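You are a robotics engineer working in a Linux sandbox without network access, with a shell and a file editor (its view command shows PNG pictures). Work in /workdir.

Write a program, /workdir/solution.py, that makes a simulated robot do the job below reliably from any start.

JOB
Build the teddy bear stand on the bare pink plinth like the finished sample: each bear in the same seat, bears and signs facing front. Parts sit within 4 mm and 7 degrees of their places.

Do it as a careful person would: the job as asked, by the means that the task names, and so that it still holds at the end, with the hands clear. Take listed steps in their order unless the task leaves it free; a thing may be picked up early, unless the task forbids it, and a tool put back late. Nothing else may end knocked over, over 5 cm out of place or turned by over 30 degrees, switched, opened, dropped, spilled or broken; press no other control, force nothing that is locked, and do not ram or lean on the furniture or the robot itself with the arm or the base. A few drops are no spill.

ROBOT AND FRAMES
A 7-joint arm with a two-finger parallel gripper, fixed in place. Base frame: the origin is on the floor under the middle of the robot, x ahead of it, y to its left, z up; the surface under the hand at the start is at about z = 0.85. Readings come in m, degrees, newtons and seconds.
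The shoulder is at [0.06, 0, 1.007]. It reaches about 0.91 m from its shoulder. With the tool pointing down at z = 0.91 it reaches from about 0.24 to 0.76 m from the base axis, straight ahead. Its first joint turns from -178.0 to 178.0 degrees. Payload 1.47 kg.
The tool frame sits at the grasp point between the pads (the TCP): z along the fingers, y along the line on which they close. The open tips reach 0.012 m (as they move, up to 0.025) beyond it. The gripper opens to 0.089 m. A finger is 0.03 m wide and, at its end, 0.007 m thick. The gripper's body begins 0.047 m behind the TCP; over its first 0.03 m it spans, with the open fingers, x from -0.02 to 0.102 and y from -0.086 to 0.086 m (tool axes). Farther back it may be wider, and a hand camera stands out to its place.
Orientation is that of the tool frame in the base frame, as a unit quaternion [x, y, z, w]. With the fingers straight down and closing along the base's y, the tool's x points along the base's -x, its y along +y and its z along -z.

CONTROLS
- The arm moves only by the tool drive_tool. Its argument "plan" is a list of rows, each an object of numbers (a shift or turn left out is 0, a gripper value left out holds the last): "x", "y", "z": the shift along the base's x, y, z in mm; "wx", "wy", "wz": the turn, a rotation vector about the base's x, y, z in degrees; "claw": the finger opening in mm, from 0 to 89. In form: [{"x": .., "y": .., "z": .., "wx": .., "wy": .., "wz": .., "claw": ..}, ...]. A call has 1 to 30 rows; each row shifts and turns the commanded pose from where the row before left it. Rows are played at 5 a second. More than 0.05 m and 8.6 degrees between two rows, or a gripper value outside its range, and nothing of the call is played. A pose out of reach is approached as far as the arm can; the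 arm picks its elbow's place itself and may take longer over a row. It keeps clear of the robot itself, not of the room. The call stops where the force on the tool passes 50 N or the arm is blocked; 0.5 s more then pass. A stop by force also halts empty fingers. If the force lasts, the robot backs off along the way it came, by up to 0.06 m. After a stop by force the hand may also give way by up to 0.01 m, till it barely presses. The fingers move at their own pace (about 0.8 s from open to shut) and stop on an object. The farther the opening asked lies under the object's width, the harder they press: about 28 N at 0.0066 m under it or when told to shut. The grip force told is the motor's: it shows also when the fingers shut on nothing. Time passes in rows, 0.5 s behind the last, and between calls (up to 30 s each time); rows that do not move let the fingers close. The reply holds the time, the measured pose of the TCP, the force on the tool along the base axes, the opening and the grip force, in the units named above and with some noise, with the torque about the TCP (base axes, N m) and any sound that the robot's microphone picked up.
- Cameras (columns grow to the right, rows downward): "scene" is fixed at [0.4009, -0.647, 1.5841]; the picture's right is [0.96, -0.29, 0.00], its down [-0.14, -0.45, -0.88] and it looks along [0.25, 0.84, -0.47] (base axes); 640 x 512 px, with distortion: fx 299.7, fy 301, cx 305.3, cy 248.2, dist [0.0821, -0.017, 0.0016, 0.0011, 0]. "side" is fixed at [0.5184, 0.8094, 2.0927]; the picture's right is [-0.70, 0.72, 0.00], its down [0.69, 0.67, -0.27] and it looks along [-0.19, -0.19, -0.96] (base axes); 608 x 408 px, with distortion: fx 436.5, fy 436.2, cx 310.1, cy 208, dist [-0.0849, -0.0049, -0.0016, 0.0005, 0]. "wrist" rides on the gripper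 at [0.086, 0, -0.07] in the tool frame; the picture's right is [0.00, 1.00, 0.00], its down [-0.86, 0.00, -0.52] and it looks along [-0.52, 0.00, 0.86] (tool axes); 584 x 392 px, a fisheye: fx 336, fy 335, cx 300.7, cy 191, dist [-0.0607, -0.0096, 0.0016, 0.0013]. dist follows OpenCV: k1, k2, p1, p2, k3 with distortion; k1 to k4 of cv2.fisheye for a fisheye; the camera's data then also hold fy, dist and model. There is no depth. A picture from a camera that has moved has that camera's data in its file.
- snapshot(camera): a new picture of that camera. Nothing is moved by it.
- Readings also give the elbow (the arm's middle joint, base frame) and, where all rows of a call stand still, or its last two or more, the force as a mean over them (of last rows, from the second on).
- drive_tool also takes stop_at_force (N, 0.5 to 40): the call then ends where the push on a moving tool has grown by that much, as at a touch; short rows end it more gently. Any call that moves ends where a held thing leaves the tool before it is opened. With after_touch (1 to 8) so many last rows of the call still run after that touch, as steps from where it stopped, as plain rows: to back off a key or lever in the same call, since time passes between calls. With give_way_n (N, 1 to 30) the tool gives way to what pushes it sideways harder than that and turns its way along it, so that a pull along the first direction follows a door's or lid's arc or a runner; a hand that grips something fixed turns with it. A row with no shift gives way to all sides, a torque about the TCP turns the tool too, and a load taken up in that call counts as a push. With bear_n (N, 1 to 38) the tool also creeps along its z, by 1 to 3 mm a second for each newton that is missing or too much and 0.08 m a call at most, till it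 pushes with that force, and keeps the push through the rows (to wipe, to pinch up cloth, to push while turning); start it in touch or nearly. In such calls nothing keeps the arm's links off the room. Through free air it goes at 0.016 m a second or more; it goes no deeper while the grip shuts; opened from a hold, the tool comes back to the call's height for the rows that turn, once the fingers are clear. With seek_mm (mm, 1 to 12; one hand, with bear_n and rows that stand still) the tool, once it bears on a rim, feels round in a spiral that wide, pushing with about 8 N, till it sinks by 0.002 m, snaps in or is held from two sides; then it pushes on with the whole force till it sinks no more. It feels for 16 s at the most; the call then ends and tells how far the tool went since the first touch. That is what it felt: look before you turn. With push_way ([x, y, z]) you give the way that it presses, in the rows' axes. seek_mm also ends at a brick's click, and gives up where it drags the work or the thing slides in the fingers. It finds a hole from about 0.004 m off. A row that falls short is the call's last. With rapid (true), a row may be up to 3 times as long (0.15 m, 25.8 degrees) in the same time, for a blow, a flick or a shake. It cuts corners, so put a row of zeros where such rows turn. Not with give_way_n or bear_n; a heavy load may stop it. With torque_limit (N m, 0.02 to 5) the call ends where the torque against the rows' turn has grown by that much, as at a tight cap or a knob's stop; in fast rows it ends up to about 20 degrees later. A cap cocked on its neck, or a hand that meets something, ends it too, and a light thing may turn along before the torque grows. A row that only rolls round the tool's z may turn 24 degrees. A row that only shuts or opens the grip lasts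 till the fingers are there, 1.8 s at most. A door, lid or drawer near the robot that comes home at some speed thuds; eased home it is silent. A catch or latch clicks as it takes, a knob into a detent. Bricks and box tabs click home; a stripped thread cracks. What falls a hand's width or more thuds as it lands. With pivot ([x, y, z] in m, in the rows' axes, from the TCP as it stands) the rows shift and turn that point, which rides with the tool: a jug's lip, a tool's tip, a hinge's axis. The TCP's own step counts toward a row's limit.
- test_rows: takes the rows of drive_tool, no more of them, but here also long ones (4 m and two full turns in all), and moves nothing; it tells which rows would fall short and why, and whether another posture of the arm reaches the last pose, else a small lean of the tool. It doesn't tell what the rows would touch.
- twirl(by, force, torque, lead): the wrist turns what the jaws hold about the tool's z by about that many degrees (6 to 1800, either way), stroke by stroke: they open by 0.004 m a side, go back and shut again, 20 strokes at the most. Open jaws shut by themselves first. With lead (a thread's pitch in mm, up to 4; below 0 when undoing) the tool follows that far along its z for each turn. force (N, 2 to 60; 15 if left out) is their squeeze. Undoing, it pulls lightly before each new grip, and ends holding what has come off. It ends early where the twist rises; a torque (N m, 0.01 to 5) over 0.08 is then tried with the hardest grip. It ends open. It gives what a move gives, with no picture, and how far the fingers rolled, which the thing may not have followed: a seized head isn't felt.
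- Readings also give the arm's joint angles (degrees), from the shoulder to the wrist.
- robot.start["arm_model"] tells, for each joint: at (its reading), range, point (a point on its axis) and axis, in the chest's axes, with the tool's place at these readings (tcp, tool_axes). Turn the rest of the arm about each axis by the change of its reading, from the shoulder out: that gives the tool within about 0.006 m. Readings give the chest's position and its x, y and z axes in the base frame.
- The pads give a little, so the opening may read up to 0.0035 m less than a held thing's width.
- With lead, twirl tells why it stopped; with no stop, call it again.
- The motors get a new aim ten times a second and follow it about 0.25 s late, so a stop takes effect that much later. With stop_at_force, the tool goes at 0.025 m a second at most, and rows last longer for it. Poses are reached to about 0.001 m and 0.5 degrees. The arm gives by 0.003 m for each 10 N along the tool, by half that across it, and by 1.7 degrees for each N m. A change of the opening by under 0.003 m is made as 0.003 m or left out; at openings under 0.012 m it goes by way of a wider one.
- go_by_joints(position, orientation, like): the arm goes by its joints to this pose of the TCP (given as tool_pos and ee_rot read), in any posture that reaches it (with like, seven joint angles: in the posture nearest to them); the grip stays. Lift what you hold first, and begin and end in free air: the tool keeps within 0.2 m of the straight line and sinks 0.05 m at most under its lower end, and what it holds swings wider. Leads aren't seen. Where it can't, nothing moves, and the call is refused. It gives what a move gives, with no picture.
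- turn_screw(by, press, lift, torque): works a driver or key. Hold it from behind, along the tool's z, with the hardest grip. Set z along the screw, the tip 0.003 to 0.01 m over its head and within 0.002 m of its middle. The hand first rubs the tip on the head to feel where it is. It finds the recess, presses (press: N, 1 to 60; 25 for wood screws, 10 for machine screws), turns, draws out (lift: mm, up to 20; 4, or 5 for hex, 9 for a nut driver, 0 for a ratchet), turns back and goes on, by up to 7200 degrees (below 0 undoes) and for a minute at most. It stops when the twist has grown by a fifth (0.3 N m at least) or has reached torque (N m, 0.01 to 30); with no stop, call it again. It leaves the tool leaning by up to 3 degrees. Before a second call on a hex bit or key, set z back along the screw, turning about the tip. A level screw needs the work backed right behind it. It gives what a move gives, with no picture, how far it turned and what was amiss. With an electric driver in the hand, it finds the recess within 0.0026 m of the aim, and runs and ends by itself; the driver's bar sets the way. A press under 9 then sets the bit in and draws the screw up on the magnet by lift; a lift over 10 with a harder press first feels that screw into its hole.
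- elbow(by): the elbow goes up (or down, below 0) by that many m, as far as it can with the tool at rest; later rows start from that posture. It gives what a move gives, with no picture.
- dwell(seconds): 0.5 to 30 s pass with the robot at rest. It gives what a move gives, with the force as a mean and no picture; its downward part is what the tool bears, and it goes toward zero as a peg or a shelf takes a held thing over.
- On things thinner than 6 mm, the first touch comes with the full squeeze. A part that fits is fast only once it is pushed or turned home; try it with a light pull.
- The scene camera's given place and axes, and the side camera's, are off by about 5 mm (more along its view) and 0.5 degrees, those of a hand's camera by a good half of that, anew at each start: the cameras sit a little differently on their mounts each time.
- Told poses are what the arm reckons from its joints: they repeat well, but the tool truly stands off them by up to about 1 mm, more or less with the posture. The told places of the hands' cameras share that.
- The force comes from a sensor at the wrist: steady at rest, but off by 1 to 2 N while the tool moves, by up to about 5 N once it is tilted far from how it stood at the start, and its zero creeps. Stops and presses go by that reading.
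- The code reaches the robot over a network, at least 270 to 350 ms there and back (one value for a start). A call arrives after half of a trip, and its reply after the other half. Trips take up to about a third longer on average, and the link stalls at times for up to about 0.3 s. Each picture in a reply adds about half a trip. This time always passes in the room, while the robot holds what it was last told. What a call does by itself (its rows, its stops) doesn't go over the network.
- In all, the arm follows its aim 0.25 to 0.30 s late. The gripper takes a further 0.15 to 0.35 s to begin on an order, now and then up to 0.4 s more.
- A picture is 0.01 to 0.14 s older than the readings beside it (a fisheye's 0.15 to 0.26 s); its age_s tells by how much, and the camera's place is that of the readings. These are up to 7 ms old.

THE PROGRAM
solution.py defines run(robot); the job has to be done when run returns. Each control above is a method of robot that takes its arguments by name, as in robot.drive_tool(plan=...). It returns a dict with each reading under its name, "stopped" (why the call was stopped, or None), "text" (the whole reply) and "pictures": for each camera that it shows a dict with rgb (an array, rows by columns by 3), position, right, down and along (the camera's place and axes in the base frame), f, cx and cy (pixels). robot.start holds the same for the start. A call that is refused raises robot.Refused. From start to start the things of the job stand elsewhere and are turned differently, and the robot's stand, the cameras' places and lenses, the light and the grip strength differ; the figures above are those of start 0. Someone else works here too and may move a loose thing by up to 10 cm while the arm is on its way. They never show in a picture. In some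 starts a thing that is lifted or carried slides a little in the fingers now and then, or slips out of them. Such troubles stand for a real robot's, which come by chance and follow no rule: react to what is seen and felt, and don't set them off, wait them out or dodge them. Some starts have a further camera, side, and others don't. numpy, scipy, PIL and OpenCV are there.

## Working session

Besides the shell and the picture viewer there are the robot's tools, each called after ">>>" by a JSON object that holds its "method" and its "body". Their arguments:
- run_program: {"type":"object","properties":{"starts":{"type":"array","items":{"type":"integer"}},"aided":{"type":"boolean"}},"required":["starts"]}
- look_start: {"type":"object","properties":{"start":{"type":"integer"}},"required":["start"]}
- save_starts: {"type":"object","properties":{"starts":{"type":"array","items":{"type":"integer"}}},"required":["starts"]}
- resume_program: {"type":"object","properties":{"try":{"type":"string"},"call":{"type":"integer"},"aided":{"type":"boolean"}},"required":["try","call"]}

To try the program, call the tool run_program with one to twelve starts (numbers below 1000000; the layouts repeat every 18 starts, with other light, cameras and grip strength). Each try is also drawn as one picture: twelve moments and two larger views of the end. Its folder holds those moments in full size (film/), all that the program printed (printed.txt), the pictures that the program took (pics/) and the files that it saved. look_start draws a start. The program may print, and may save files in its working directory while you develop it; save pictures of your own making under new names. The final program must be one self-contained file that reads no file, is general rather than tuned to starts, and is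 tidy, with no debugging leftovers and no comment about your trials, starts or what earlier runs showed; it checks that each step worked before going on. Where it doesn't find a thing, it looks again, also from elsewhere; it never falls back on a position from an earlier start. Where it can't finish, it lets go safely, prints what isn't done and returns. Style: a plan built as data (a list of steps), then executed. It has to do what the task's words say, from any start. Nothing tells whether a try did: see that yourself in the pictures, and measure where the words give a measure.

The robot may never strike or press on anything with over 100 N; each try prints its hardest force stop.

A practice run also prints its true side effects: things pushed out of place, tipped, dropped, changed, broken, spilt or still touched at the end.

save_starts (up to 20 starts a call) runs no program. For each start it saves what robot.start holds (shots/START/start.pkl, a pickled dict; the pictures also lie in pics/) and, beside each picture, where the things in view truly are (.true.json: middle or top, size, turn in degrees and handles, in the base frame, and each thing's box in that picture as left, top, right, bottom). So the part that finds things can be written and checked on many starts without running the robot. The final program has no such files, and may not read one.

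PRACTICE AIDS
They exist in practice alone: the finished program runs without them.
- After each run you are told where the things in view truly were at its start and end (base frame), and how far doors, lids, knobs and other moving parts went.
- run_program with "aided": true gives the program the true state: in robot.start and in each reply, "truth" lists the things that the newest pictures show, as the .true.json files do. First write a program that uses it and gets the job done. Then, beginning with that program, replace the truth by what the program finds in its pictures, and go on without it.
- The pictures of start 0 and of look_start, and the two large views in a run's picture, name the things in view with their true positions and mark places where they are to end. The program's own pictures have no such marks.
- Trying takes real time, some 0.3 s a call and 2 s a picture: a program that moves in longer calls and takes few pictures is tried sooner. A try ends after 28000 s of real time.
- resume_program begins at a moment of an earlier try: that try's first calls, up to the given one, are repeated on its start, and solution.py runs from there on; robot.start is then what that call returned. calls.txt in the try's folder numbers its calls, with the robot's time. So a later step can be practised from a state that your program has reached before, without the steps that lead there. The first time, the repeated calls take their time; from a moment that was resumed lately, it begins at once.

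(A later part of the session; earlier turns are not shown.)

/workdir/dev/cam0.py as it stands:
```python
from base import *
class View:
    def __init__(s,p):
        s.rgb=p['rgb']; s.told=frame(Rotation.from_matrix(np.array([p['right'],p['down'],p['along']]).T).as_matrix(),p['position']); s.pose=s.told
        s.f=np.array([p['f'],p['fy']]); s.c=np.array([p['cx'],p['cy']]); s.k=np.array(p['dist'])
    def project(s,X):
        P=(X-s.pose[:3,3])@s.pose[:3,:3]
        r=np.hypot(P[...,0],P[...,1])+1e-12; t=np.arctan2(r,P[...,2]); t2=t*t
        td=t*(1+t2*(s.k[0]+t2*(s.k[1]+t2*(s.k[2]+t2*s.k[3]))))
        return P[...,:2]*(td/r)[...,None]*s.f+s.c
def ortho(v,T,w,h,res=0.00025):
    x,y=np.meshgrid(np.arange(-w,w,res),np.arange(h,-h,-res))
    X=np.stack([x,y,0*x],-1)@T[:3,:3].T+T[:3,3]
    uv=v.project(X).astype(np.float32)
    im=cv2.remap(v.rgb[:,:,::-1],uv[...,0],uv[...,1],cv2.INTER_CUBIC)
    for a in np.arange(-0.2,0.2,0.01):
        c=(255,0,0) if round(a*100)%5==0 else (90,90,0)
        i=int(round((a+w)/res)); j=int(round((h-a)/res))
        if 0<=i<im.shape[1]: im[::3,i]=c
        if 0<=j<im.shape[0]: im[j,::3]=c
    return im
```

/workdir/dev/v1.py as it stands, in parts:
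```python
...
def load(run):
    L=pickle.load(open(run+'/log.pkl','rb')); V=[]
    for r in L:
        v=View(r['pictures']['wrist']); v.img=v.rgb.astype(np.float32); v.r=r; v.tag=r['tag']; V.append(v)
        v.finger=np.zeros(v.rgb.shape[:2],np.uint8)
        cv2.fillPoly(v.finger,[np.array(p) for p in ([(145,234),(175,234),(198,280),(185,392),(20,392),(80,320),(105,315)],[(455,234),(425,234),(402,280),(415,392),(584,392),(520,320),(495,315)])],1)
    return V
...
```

View /tmp/m.png

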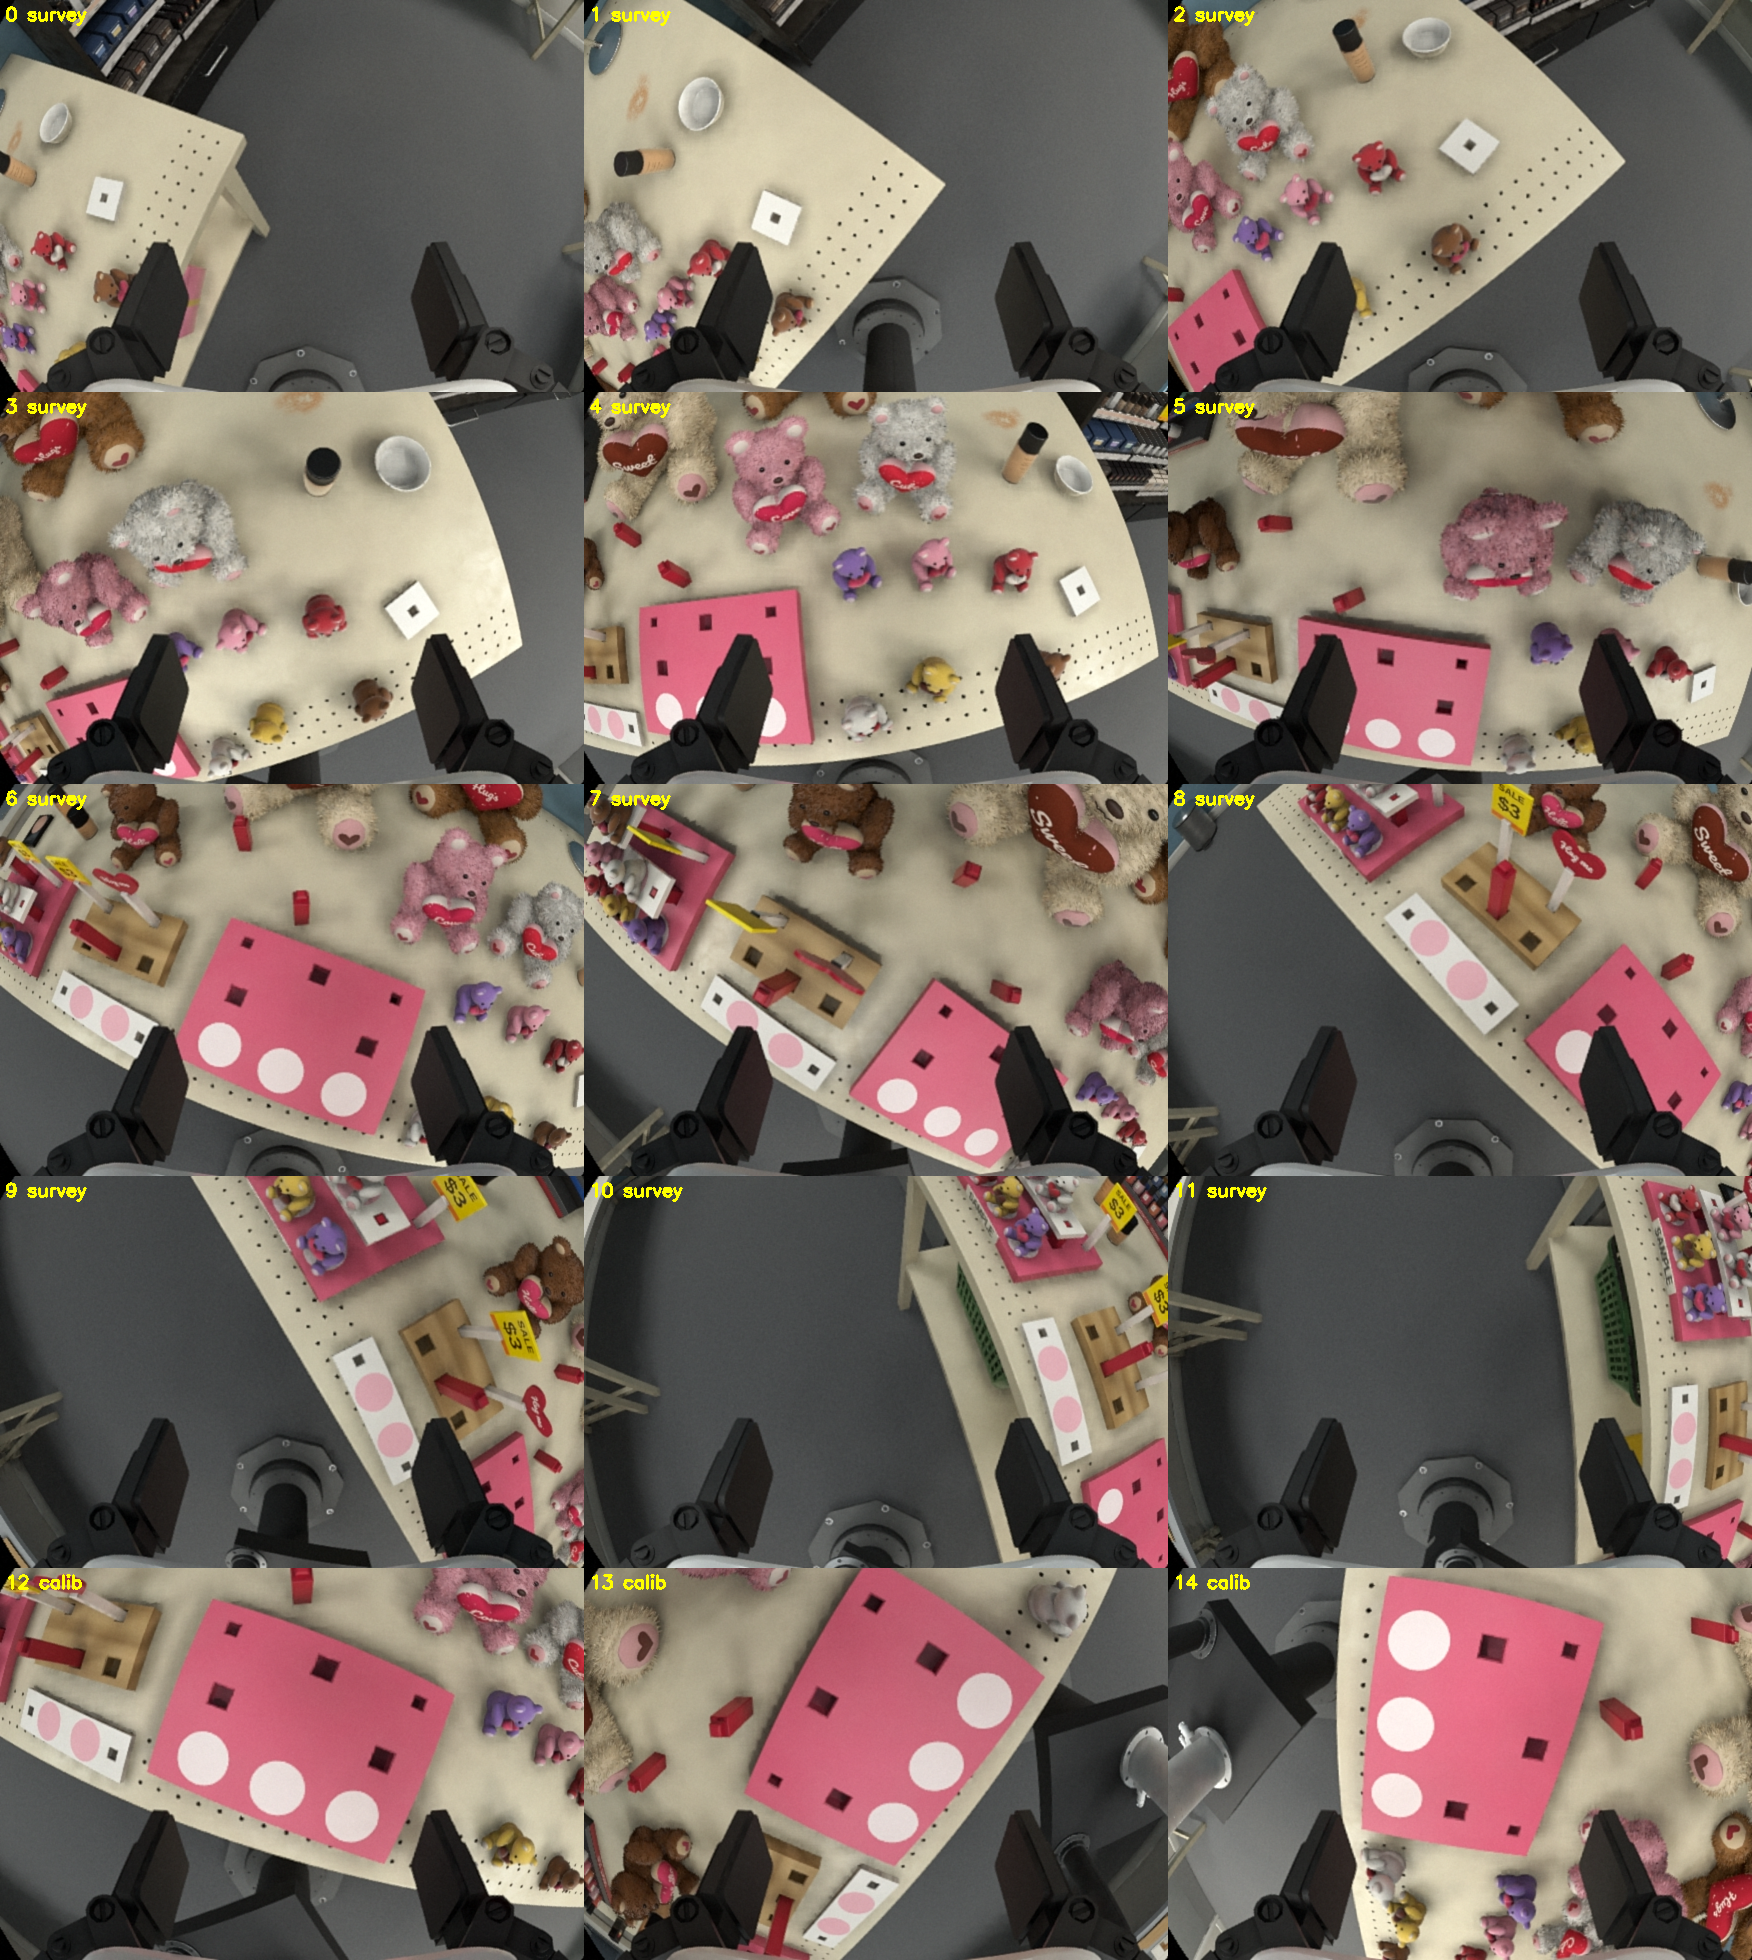

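View /workdir/start0/pics/000_scene.png

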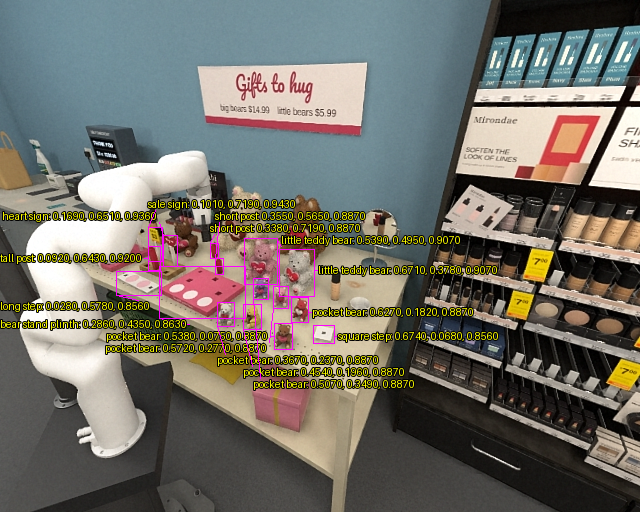

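```bash
cd /workdir; cat > dev/lay.py <<'E'
import json,glob,numpy as np,cv2,pickle
def truth(s):
    out=[]
    for f in sorted(glob.glob(f'/workdir/shots/{s}/pics/*.true.json')):
        for t in json.load(open(f))['things']:
            if not any(o['name']==t['name'] and np.linalg.norm(np.array(o['centre'])-t['centre'])<0.004 for o in out): out.append(t)
    return out
if __name__=='__main__':
    ims=[]
    for s in range(18):
        im=np.full((330,400,3),255,np.uint8); k=300
        P=lambda p:(int(110+p[0]*k),int(300-p[1]*k))
        cv2.circle(im,P((0.06,0)),int(0.7*k),(200,200,200)); cv2.circle(im,P((0.06,0)),3,(0,0,0))
        for t in truth(s):
            c=np.array(t['centre'])
            if 'corners' in t: pts=np.array(t['corners'])[:,:2]
            else:
                a=np.radians(t['yaw']); R=np.array([[np.cos(a),-np.sin(a)],[np.sin(a),np.cos(a)]])
                pts=c[:2]+(np.array([[-1,-1],[1,-1],[1,1],[-1,1]])*np.array(t['size'][:2])/2)@R.T
            n=t['name']; col=(0,0,255) if 'post' in n and 'holder' not in n else (255,0,0) if n=='pocket bear' else (200,0,200) if 'plinth' in n else (0,150,0) if 'step' in n else (0,140,255) if 'sign' in n else (120,120,120)
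            cv2.polylines(im,[np.array([P(p) for p in pts])],True,col,1,cv2.LINE_AA)
            if 'yaw' in t and (n=='pocket bear' or 'plinth' in n or 'sign' in n): cv2.line(im,P(c),P(c[:2]+R@[0,-0.04]),col,1,cv2.LINE_AA)
        st=pickle.load(open(f'/workdir/shots/{s}/start.pkl','rb')); cv2.drawMarker(im,P(st['tool_pos']),(0,0,0),cv2.MARKER_CROSS,8)
        cv2.putText(im,str(s),(5,20),0,0.7,(0,0,0),2); ims.append(im)
    cv2.imwrite('/tmp/m.png',np.vstack([np.hstack(ims[i:i+5]+[ims[0]*0]*(5-len(ims[i:i+5]))) for i in range(0,18,5)]))
E
python dev/lay.py
```

```text
(no output)
```

View /tmp/m.png

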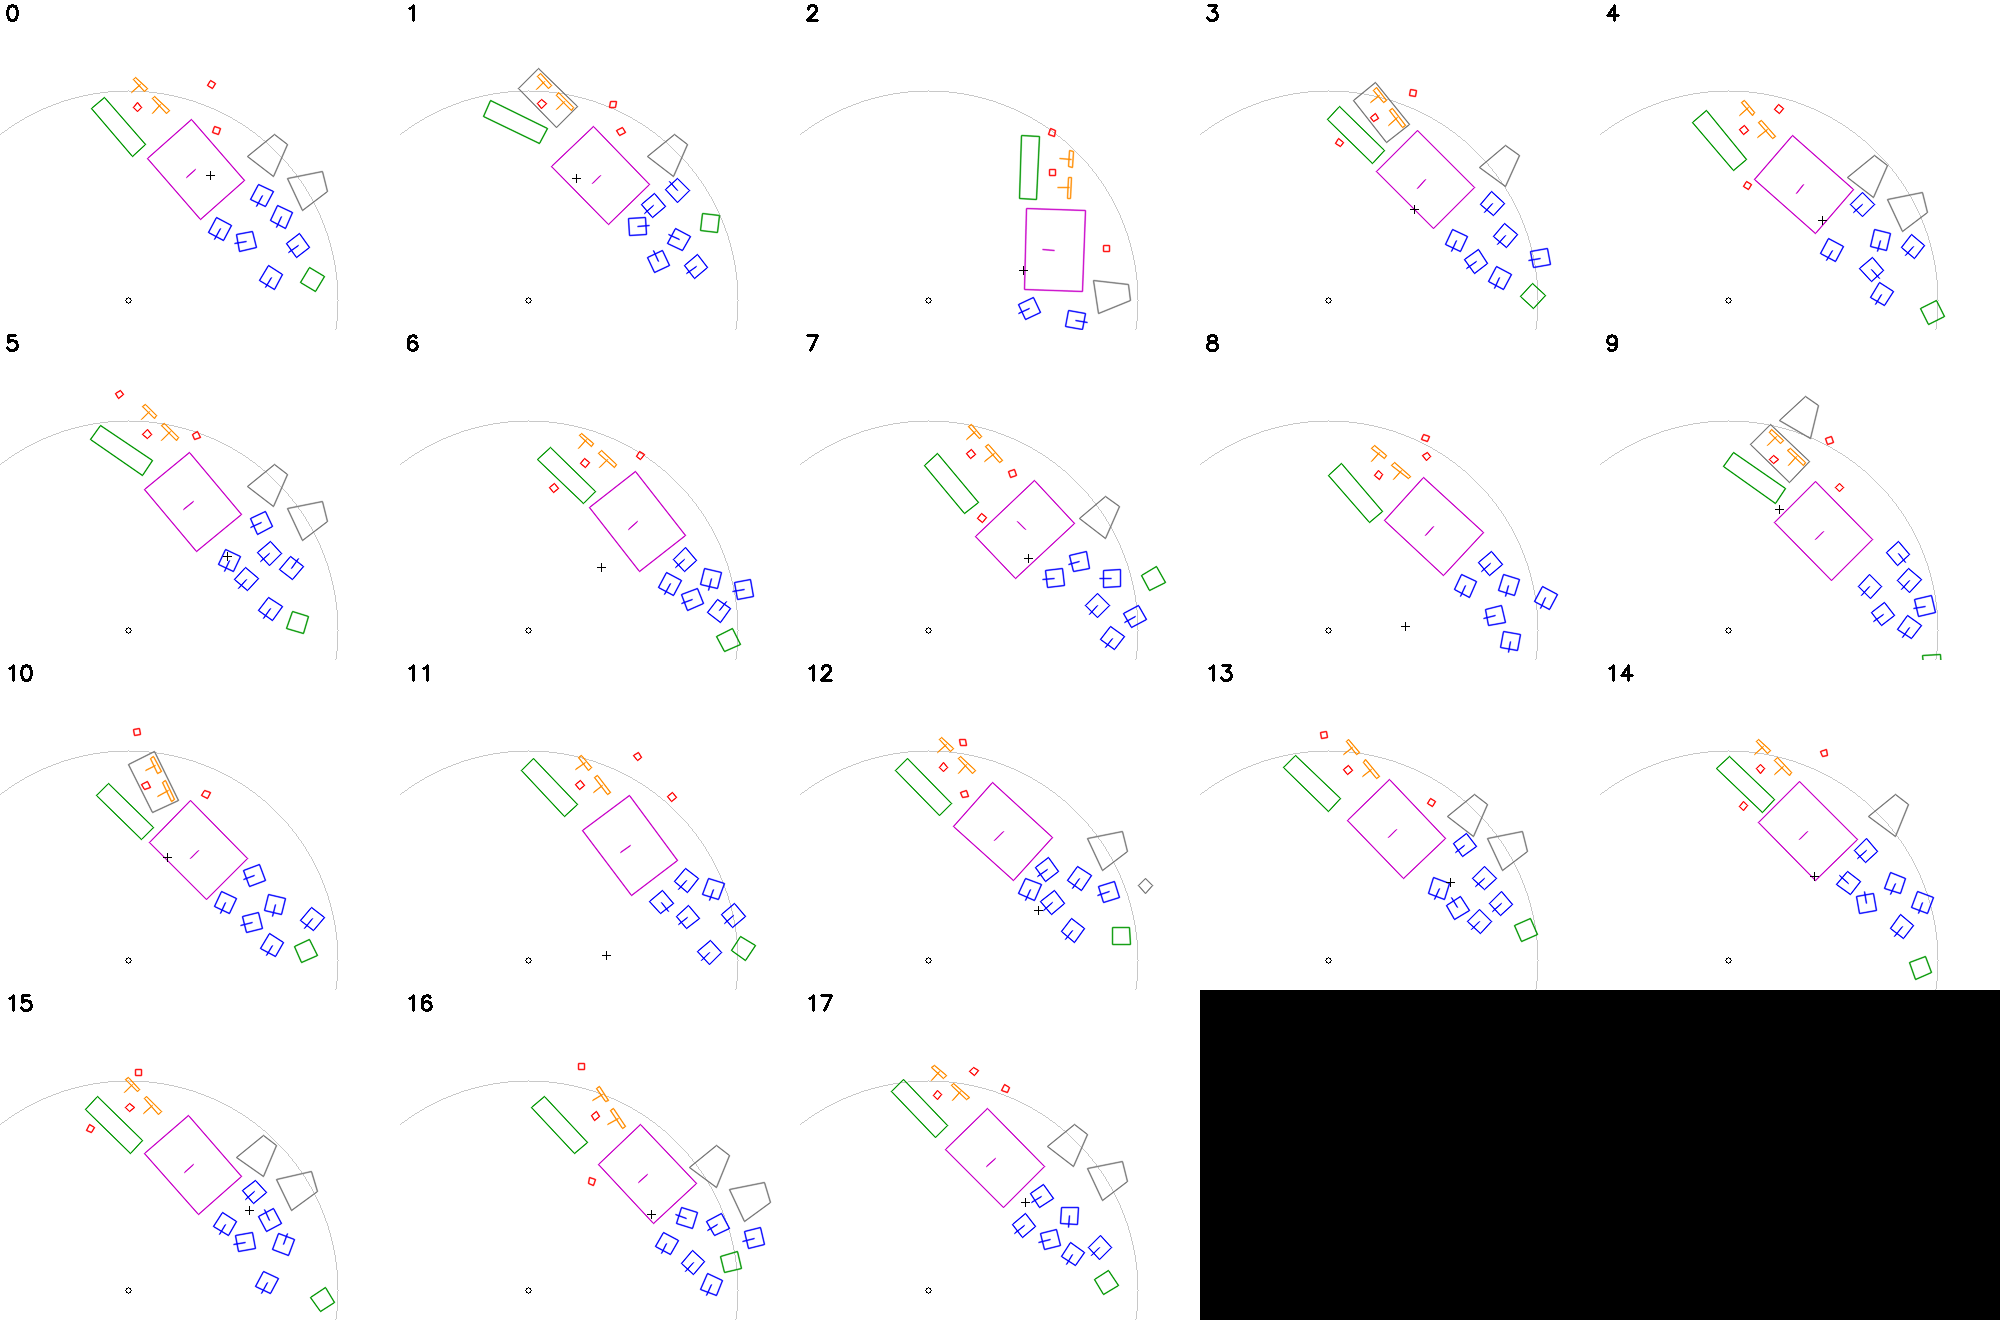

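```bash
mkdir -p /workdir/src; cd /workdir/src; cat > a_geometry.py <<'E'
"""Builds the teddy bear stand on the bare plinth, after the finished sample.

Things are found in the wrist camera's pictures by fitting their shapes. The job is a list of
steps, each a part and its place on the plinth; every step is looked at before the next begins.
"""
import itertools
from dataclasses import dataclass, field

import cv2
import numpy as np
from scipy import ndimage
from scipy.optimize import linear_sum_assignment
from scipy.spatial.transform import Rotation

MM = 0.001
DEG = np.pi / 180
UP = np.array([0.0, 0.0, 1.0])


# ---------------------------------------------------------------- poses

def rot(vector):
    return cv2.Rodrigues(np.asarray(vector, float))[0]


def rotvec(matrix):
    return Rotation.from_matrix(matrix).as_rotvec()


def euler(x=0, y=0, z=0):
    """Turns about the fixed x, y and z axes, in that order, in degrees."""
    return rot([0, 0, z * DEG]) @ rot([0, y * DEG, 0]) @ rot([x * DEG, 0, 0])


def frame(axes=np.eye(3), origin=(0, 0, 0)):
    pose = np.eye(4)
    pose[:3, :3], pose[:3, 3] = axes, origin
    return pose


def spot(x=0, y=0, z=0, yaw=0):
    """An upright pose from millimetres and degrees."""
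    return frame(euler(z=yaw), np.array([x, y, z]) * MM)


def inv(pose):
    return frame(pose[:3, :3].T, -pose[:3, :3].T @ pose[:3, 3])


def twist(six):
    return frame(rot(six[3:]), six[:3])


def shifted(pose, by):
    return frame(pose[:3, :3], pose[:3, 3] + by)


def apply(pose, points):
    return points @ pose[:3, :3].T + pose[:3, 3]


def gap(a, b):
    """Distance (m) and angle (degrees) between two poses."""
    cosine = (np.trace(a[:3, :3].T @ b[:3, :3]) - 1) / 2
    return np.linalg.norm(a[:3, 3] - b[:3, 3]), np.arccos(np.clip(cosine, -1, 1)) / DEG


def unit(vectors):
    return vectors / (np.linalg.norm(vectors, axis=-1, keepdims=True) + 1e-12)


def lattice(*axes):
    return np.stack(np.meshgrid(*axes, indexing='ij'), -1).reshape(-1, len(axes))


# ---------------------------------------------------------------- shapes

class Shape:
    """A union of painted boxes and ellipsoids. Pieces without paint only hide others."""

    def __init__(self, oval, paint, centre, half, axes):
        self.oval, self.paint, self.centre, self.half, self.axes = oval, paint, centre, half, axes

    def __add__(self, other):
        return Shape(*(np.concatenate(pair) for pair in zip(vars(self).values(), vars(other).values())))

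    def at(self, pose):
        return Shape(self.oval, self.paint, apply(pose, self.centre), self.half, pose[:3, :3] @ self.axes)

    def blank(self):
        return Shape(self.oval, np.full(len(self.oval), ''), self.centre, self.half, self.axes)

    def paired(self):
        """This shape and its mirror image in x."""
        flip = np.diag([-1.0, 1, 1])
        return self + Shape(self.oval, self.paint, self.centre @ flip, self.half, flip @ self.axes @ flip)

    def corners(self):
        """The eight corners of the box round each piece."""
        signs = lattice([-1, 1], [-1, 1], [-1, 1])
        return self.centre[:, None] + (signs * self.half[:, None]) @ self.axes.transpose(0, 2, 1)

    def cast(self, eye, rays):
        """For each ray, the piece that it meets first (-1: none) and after how many of its lengths."""
        first, depth = np.full(len(rays), -1), np.full(len(rays), np.inf)
        ways, offsets = unit(rays), self.centre - eye
        aside = (offsets ** 2).sum(1)[:, None] - (offsets @ ways.T) ** 2
        near = aside < (self.half ** 2).sum(1)[:, None]
        for i in np.flatnonzero(near.any(1)):
            scale, k = self.axes[i] / self.half[i], np.flatnonzero(near[i])
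            o, d = -offsets[i] @ scale, rays[k] @ scale + 1e-12
            if self.oval[i]:
                a, b = (d * d).sum(1), d @ o
                root = b * b - a * (o @ o - 1)
                t, hit = (-b - np.sqrt(np.abs(root))) / a, root > 0
            else:
                t = ((-np.sign(d) - o) / d).max(1)
                hit = t < ((np.sign(d) - o) / d).min(1)
            hit &= (t > 0) & (t < depth[k])
            first[k[hit]], depth[k[hit]] = i, t[hit]
        return first, depth

    def outline(self, eye, step):
        """Points on each painted piece's outline as seen from the eye, their tangents and pieces."""
        points, tangents, pieces = [], [], []
        for i in np.flatnonzero(self.paint != ''):
            span = self.axes[i] * self.half[i]
            o = (eye - self.centre[i]) @ self.axes[i] / self.half[i]
            if self.oval[i]:
                count = max(8, int(2 * np.pi * np.sort(self.half[i])[1:].mean() / step))
                angle = np.arange(count)[:, None] * 2 * np.pi / count
                a, b = np.linalg.svd(o[None])[2][1:]
                ring = np.sqrt(max(0, 1 - 1 / (o @ o))) * (np.cos(angle) * a + np.sin(angle) * b)
                lines = [(o / (o @ o) + ring, np.cos(angle) * b - np.sin(angle) * a)]
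            else:
                lines = []
                for k, a, b in itertools.product(range(3), (-1, 1), (-1, 1)):
                    count = int(2 * self.half[i, k] / step)
                    if count > 1 and (o[k - 1] * a > 1) != (o[k - 2] * b > 1):
                        line = np.zeros((count, 3))
                        line[:, k] = np.linspace(-1, 1, count + 2)[1:-1]
                        line[:, k - 1], line[:, k - 2] = a, b
                        lines.append((line, np.tile(np.eye(3)[k], (count, 1))))
            for line, along in lines:
                points.append(self.centre[i] + line @ span.T)
                tangents.append(along @ span.T)
                pieces.append(np.full(len(line), i))
        return np.vstack(points), np.vstack(tangents), np.concatenate(pieces)

    def skin(self, step=4 * MM):
        """Points spread over the surface."""
        points = []
        for oval, centre, half, axes in zip(self.oval, self.centre, self.half, self.axes):
            cube = lattice(*(np.linspace(-1, 1, int(2 * h / step) + 2) for h in half))
            cube = cube[np.abs(cube).max(1) == 1]
            points.append(centre + ((unit(cube) if oval else cube) * half) @ axes.T)
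        points = np.vstack(points)
        return points[np.unique(np.round(points / step * 1.5), axis=0, return_index=True)[1]]

    def distance(self, points):
        """How far each point is from the boxes round the pieces; below zero inside."""
        out = np.abs((points - self.centre[:, None]) @ self.axes) - self.half[:, None]
        return (np.linalg.norm(np.maximum(out, 0), axis=2) + np.minimum(out.max(2), 0)).min(0)


def piece(oval, paint, centre, half, angles):
    return Shape(np.array([oval]), np.array([paint]), np.array([centre]) * MM, np.array([half]) * MM,
                 euler(*angles)[None])


def box(paint, centre, half, angles=()):
    return piece(False, paint, centre, half, angles)


def ball(paint, centre, half, angles=()):
    return piece(True, paint, centre, half, angles)


E
cat > b_models.py <<'E'
# ---------------------------------------------------------------- the kit
# Millimetres, from the middle of each thing's foot; its front is towards -y.

def hole(x, y, z, width):
    return box('hole', (x, y, z), (width / 2, width / 2, 0.03))


def dot(paint, x, y, z, radius):
    return ball(paint, (x, y, z + 0.02), (radius, radius, 0.1))


def post(height):
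    return (box('red', (0, 0, height / 2 - 5.5), (10, 10, height / 2 - 5.5))
            + box('red', (0, 0, height - 5.5), (6, 6, 5.5)))


def bear(fur, heart):
    return (ball(fur, (0, 3.2, 50.9), (19.3, 15.9, 16.9), (-5.8,))
            + ball(fur, (0, -10.7, 48.9), (7.4, 7.9, 5), (-21,))
            + ball(fur, (0, 6, 20), (19, 17, 20))
            + ball('dark', (0, -16.9, 50.5), (3.1, 1.9, 2.1))
            + (ball(fur, (14.2, 4.7, 65.1), (7, 4.6, 7.6))
               + ball(fur, (19.5, -2.8, 28.9), (7.1, 14.2, 7.6), (15, 8, -7))
               + ball(fur, (14.7, -10.1, 5.6), (9.1, 16, 7.6), (-3, -10, 20))
               + ball(fur, (19.2, -21.5, 8.5), (8.5, 6.4, 10.9), (-13, 0, 19))
               + ball(heart, (3.5, -14.4, 27.6), (8, 6.2, 13.2), (0, 50))
               + ball('dark', (7.2, -10.9, 57.1), (1.8, 1.8, 1.8))).paired())


STICK = box('white', (0, 0, 58), (6, 6, 58))
PLINTH = (box('plinth', (0, 0, 13), (135, 97, 13)) + hole(0, 65.5, 26, 22) + dot('white', 0, -60, 26, 27)
          + (hole(85, 3.5, 26, 22) + hole(100, 71.5, 26, 14) + dot('white', 80, -60, 26, 27)).paired())
HOLDER = box('wood', (0, 0, 12), (90, 48, 12)) + hole(60, -28.6, 24, 22).paired()
LONG = (box('white', (0, 0, 6), (105, 29, 6)) + (hole(85, 0, 12, 14) + dot('rose', 38, 0, 12, 25.8)).paired())
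SQUARE = box('white', (0, 0, 6), (29, 29, 6)) + hole(0, 0, 12, 14)
SALE = STICK + box('lemon', (0, 0, 141), (27, 2, 33.5))
HEART = STICK + (ball('red', (18.1, 0, 143.7), (16.8, 1.5, 19.8), (0, 18.6)) + ball('red', (12.1, 0, 128.1), (11.3, 1.5, 27.6), (0, 47.5))).paired()
E
cd /workdir; cat > dev/col.py <<'E'
import sys,pickle; sys.path.insert(0,'/workdir/dev')
exec(open('/workdir/src/a_geometry.py').read()+open('/workdir/src/b_models.py').read())
from cam0 import View
def alltruth(L):
    out=[]
    for r in L:
        for t in r['truth']:
            if not any(o['name']==t['name'] and np.linalg.norm(np.array(o['centre'])-t['centre'])<0.004 for o in out): out.append(t)
    return out
def P(t): return frame(euler(z=t['yaw']),(t['centre'][0],t['centre'][1],t['foot_top_z'][0]))
if __name__=='__main__':
  for s in range(12):
    L=pickle.load(open(f'runs/007_start{s}/log.pkl','rb')); T=alltruth(L)
    pl=P([t for t in T if 'plinth' in t['name']][0])
    print('start',s,pl[2,3])
    for r in L[3:9:2]+L[12:14]:
        v=View(r['pictures']['wrist'])
        def c(pts):
            uv=np.round(v.project(apply(pl,np.array(pts)*MM))).astype(int); ok=(uv>3).all(1)&(uv<[580,388]).all(1)
            return np.median([v.rgb[y-2:y+3,x-2:x+3].mean((0,1)) for x,y in uv[ok]],0).round() if ok.any() else None
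        print('   ',r['tag'],'dots',c([(x,-60,26) for x in(-80,0,80)]),'pink',c([(x,y,26) for x in(-40,0,40) for y in(0,30)]),'table',c([(x,y,0) for x in(-120,-80,-40,0,40) for y in(125,150)]),'mean',v.rgb.mean().round())
E
python dev/col.py
```

```text
start 0 0.85
    survey dots [38. 34. 32.] pink [16. 18. 18.] table [171. 159. 138.] mean 135.0
    survey dots [229. 219. 216.] pink [209. 110. 130.] table [169. 162. 140.] mean 119.0
    survey dots [237. 225. 222.] pink [213. 111. 131.] table [169. 161. 138.] mean 114.0
    calib dots [235. 223. 219.] pink [198.  93. 114.] table [168. 158. 136.] mean 120.0
    calib dots [227. 215. 213.] pink [204. 102. 123.] table [162. 153. 131.] mean 109.0
start 1 0.85
    survey dots [21. 18. 16.] pink [13. 10.  9.] table [193. 156. 125.] mean 125.0
    survey dots [254. 219. 203.] pink [248. 115. 124.] table [225. 184. 148.] mean 134.0
    survey dots [243. 199. 183.] pink [218.  98. 106.] table [190. 153. 123.] mean 115.0
    calib dots [229. 187. 172.] pink [198.  79.  89.] table [188. 150. 120.] mean 109.0
    calib dots [226. 187. 171.] pink [211.  91. 101.] table [173. 139. 110.] mean 100.0
start 2 0.85
    survey dots None pink [10. 10. 10.] table [182. 172. 151.] mean 128.0
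    survey dots [238. 234. 230.] pink [224. 125. 145.] table [198. 190. 168.] mean 127.0
    survey dots [255. 250. 246.] pink [241. 136. 156.] table [199. 190. 166.] mean 129.0
    calib dots [249. 243. 239.] pink [215. 104. 129.] table [189. 181. 157.] mean 132.0
    calib dots [255. 255. 255.] pink [246. 126. 153.] table [204. 195. 170.] mean 135.0
start 3 0.85
    survey dots [12. 12. 12.] pink [87. 47. 54.] table [138. 126. 107.] mean 84.0
    survey dots [158. 151. 148.] pink [157.  86.  97.] table [144. 133. 114.] mean 90.0
    survey dots [155. 145. 141.] pink [139.  67.  79.] table [128. 117. 100.] mean 84.0
    calib dots [153. 142. 138.] pink [128.  57.  69.] table [135. 124. 104.] mean 83.0
    calib dots [168. 157. 153.] pink [158.  77.  91.] table [135. 124. 105.] mean 84.0
start 4 0.85
    survey dots [148. 138. 131.] pink [21. 20. 17.] table [186. 173. 147.] mean 128.0
    survey dots [235. 220. 212.] pink [215. 111. 127.] table [193. 181. 154.] mean 123.0
    survey dots [239. 222. 212.] pink [211. 108. 123.] table [187. 174. 146.] mean 116.0
    calib dots [239. 221. 210.] pink [203.  93. 109.] table [185. 172. 144.] mean 125.0
    calib dots [244. 225. 214.] pink [216. 105. 122.] table [179. 166. 140.] mean 116.0
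start 5 0.85
    survey dots [35. 35. 36.] pink [35. 26. 26.] table [255. 251. 222.] mean 166.0
    survey dots [254. 255. 254.] pink [255. 181. 202.] table [255. 255. 240.] mean 181.0
    survey dots [254. 255. 255.] pink [255. 151. 172.] table [246. 231. 198.] mean 160.0
    calib dots [255. 255. 255.] pink [255. 131. 156.] table [255. 240. 208.] mean 164.0
    calib dots [255. 255. 254.] pink [255. 155. 175.] table [238. 222. 191.] mean 151.0
start 6 0.85
    survey dots [25. 27. 28.] pink [228. 115. 143.] table [203. 194. 174.] mean 123.0
    survey dots [241. 233. 238.] pink [231. 128. 153.] table [209. 200. 181.] mean 136.0
    survey dots [229. 218. 222.] pink [204. 104. 128.] table [190. 181. 162.] mean 126.0
    calib dots [237. 225. 230.] pink [200.  93. 120.] table [195. 186. 167.] mean 131.0
    calib dots [236. 225. 230.] pink [217. 109. 135.] table [192. 183. 164.] mean 123.0
start 7 0.85
    survey dots [140. 135. 130.] pink [28. 25. 23.] table [135. 123. 113.] mean 139.0
    survey dots [57. 47. 40.] pink [254. 133. 150.] table [207. 187. 160.] mean 148.0
    survey dots [254. 244. 234.] pink [230. 117. 131.] table [41. 36. 32.] mean 135.0
    calib dots [255. 252. 241.] pink [230. 105. 122.] table [230. 207. 174.] mean 149.0
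    calib dots [254. 233. 223.] pink [224. 106. 123.] table [208. 187. 158.] mean 124.0
start 8 0.85
    survey dots [33. 33. 31.] pink [18. 18. 20.] table [182. 176. 157.] mean 119.0
    survey dots [246. 240. 245.] pink [221. 120. 146.] table [201. 196. 177.] mean 134.0
    survey dots [220. 211. 215.] pink [188.  99. 121.] table [177. 173. 156.] mean 121.0
    calib dots [218. 210. 214.] pink [181.  87. 111.] table [182. 177. 158.] mean 127.0
    calib dots [229. 221. 225.] pink [206. 102. 128.] table [186. 181. 163.] mean 124.0
start 9 0.85
    survey dots [103.  96.  92.] pink [28. 26. 23.] table [203. 183. 151.] mean 142.0
    survey dots [236. 233. 226.] pink [230. 122. 137.] table [204. 179. 151.] mean 137.0
    survey dots [224. 213. 204.] pink [206. 108. 119.] table [172. 156. 130.] mean 116.0
    calib dots [255. 238. 227.] pink [221.  98. 115.] table [192. 172. 143.] mean 140.0
    calib dots [245. 227. 217.] pink [224. 105. 122.] table [182. 163. 134.] mean 123.0
start 10 0.85
    survey dots None pink [23. 23. 23.] table [194. 176. 151.] mean 126.0
    survey dots [253. 237. 231.] pink [238. 124. 143.] table [206. 188. 162.] mean 134.0
    survey dots [242. 226. 219.] pink [224. 116. 133.] table [180. 164. 141.] mean 119.0
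    calib dots [249. 228. 221.] pink [211.  96. 115.] table [189. 170. 145.] mean 132.0
    calib dots [231. 213. 206.] pink [210. 102. 120.] table [172. 155. 132.] mean 113.0
start 11 0.85
    survey dots [26. 25. 24.] pink [166.  81.  95.] table [187. 168. 143.] mean 122.0
    survey dots [254. 238. 233.] pink [242. 126. 144.] table [214. 193. 165.] mean 140.0
    survey dots [246. 223. 217.] pink [220. 109. 126.] table [193. 174. 148.] mean 124.0
    calib dots [246. 222. 215.] pink [209.  93. 112.] table [200. 178. 153.] mean 134.0
    calib dots [238. 215. 209.] pink [215. 100. 119.] table [177. 159. 136.] mean 116.0
```

```bash
cd /workdir; python - <<'E'
import pickle,cv2,numpy as np
rows=[]
for s in (5,3,1,7):
    L=pickle.load(open(f'runs/007_start{s}/log.pkl','rb'))
    rows.append(np.hstack([L[i]['pictures']['wrist']['rgb'][:,:,::-1] for i in (3,4,8)]))
cv2.imwrite('/tmp/m.png',np.vstack(rows))
for s in range(18):
    st=pickle.load(open(f'shots/{s}/start.pkl','rb')); p=st['pictures']['wrist']['rgb']
    print(s,(p>=253).mean((0,1)).round(2),np.percentile(p.reshape(-1,3),80,axis=0),p.mean().round())
E
```

```text
0 [0. 0. 0.] [204. 173. 150.] 126.0
1 [0.01 0.   0.  ] [197. 143. 114.] 105.0
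2 [0. 0. 0.] [215. 195. 170.] 130.0
3 [0. 0. 0.] [138. 114.  98.] 80.0
4 [0.01 0.   0.  ] [219. 190. 160.] 131.0
5 [0.06 0.01 0.  ] [235. 209. 181.] 142.0
6 [0. 0. 0.] [185. 165. 148.] 112.0
7 [0.04 0.01 0.  ] [231. 191. 162.] 136.0
8 [0. 0. 0.] [174. 159. 143.] 108.0
9 [0.01 0.   0.  ] [220. 179. 148.] 129.0
10 [0. 0. 0.] [190. 159. 136.] 111.0
11 [0. 0. 0.] [182. 151. 129.] 103.0
12 [0. 0. 0.] [195. 176. 159.] 119.0
13 [0.09 0.04 0.01] [238. 223. 203.] 155.0
14 [0. 0. 0.] [193. 168. 149.] 117.0
15 [0. 0. 0.] [199. 180. 149.] 122.0
16 [0.04 0.01 0.02] [228. 197. 178.] 143.0
17 [0. 0. 0.] [189. 171. 148.] 117.0
```

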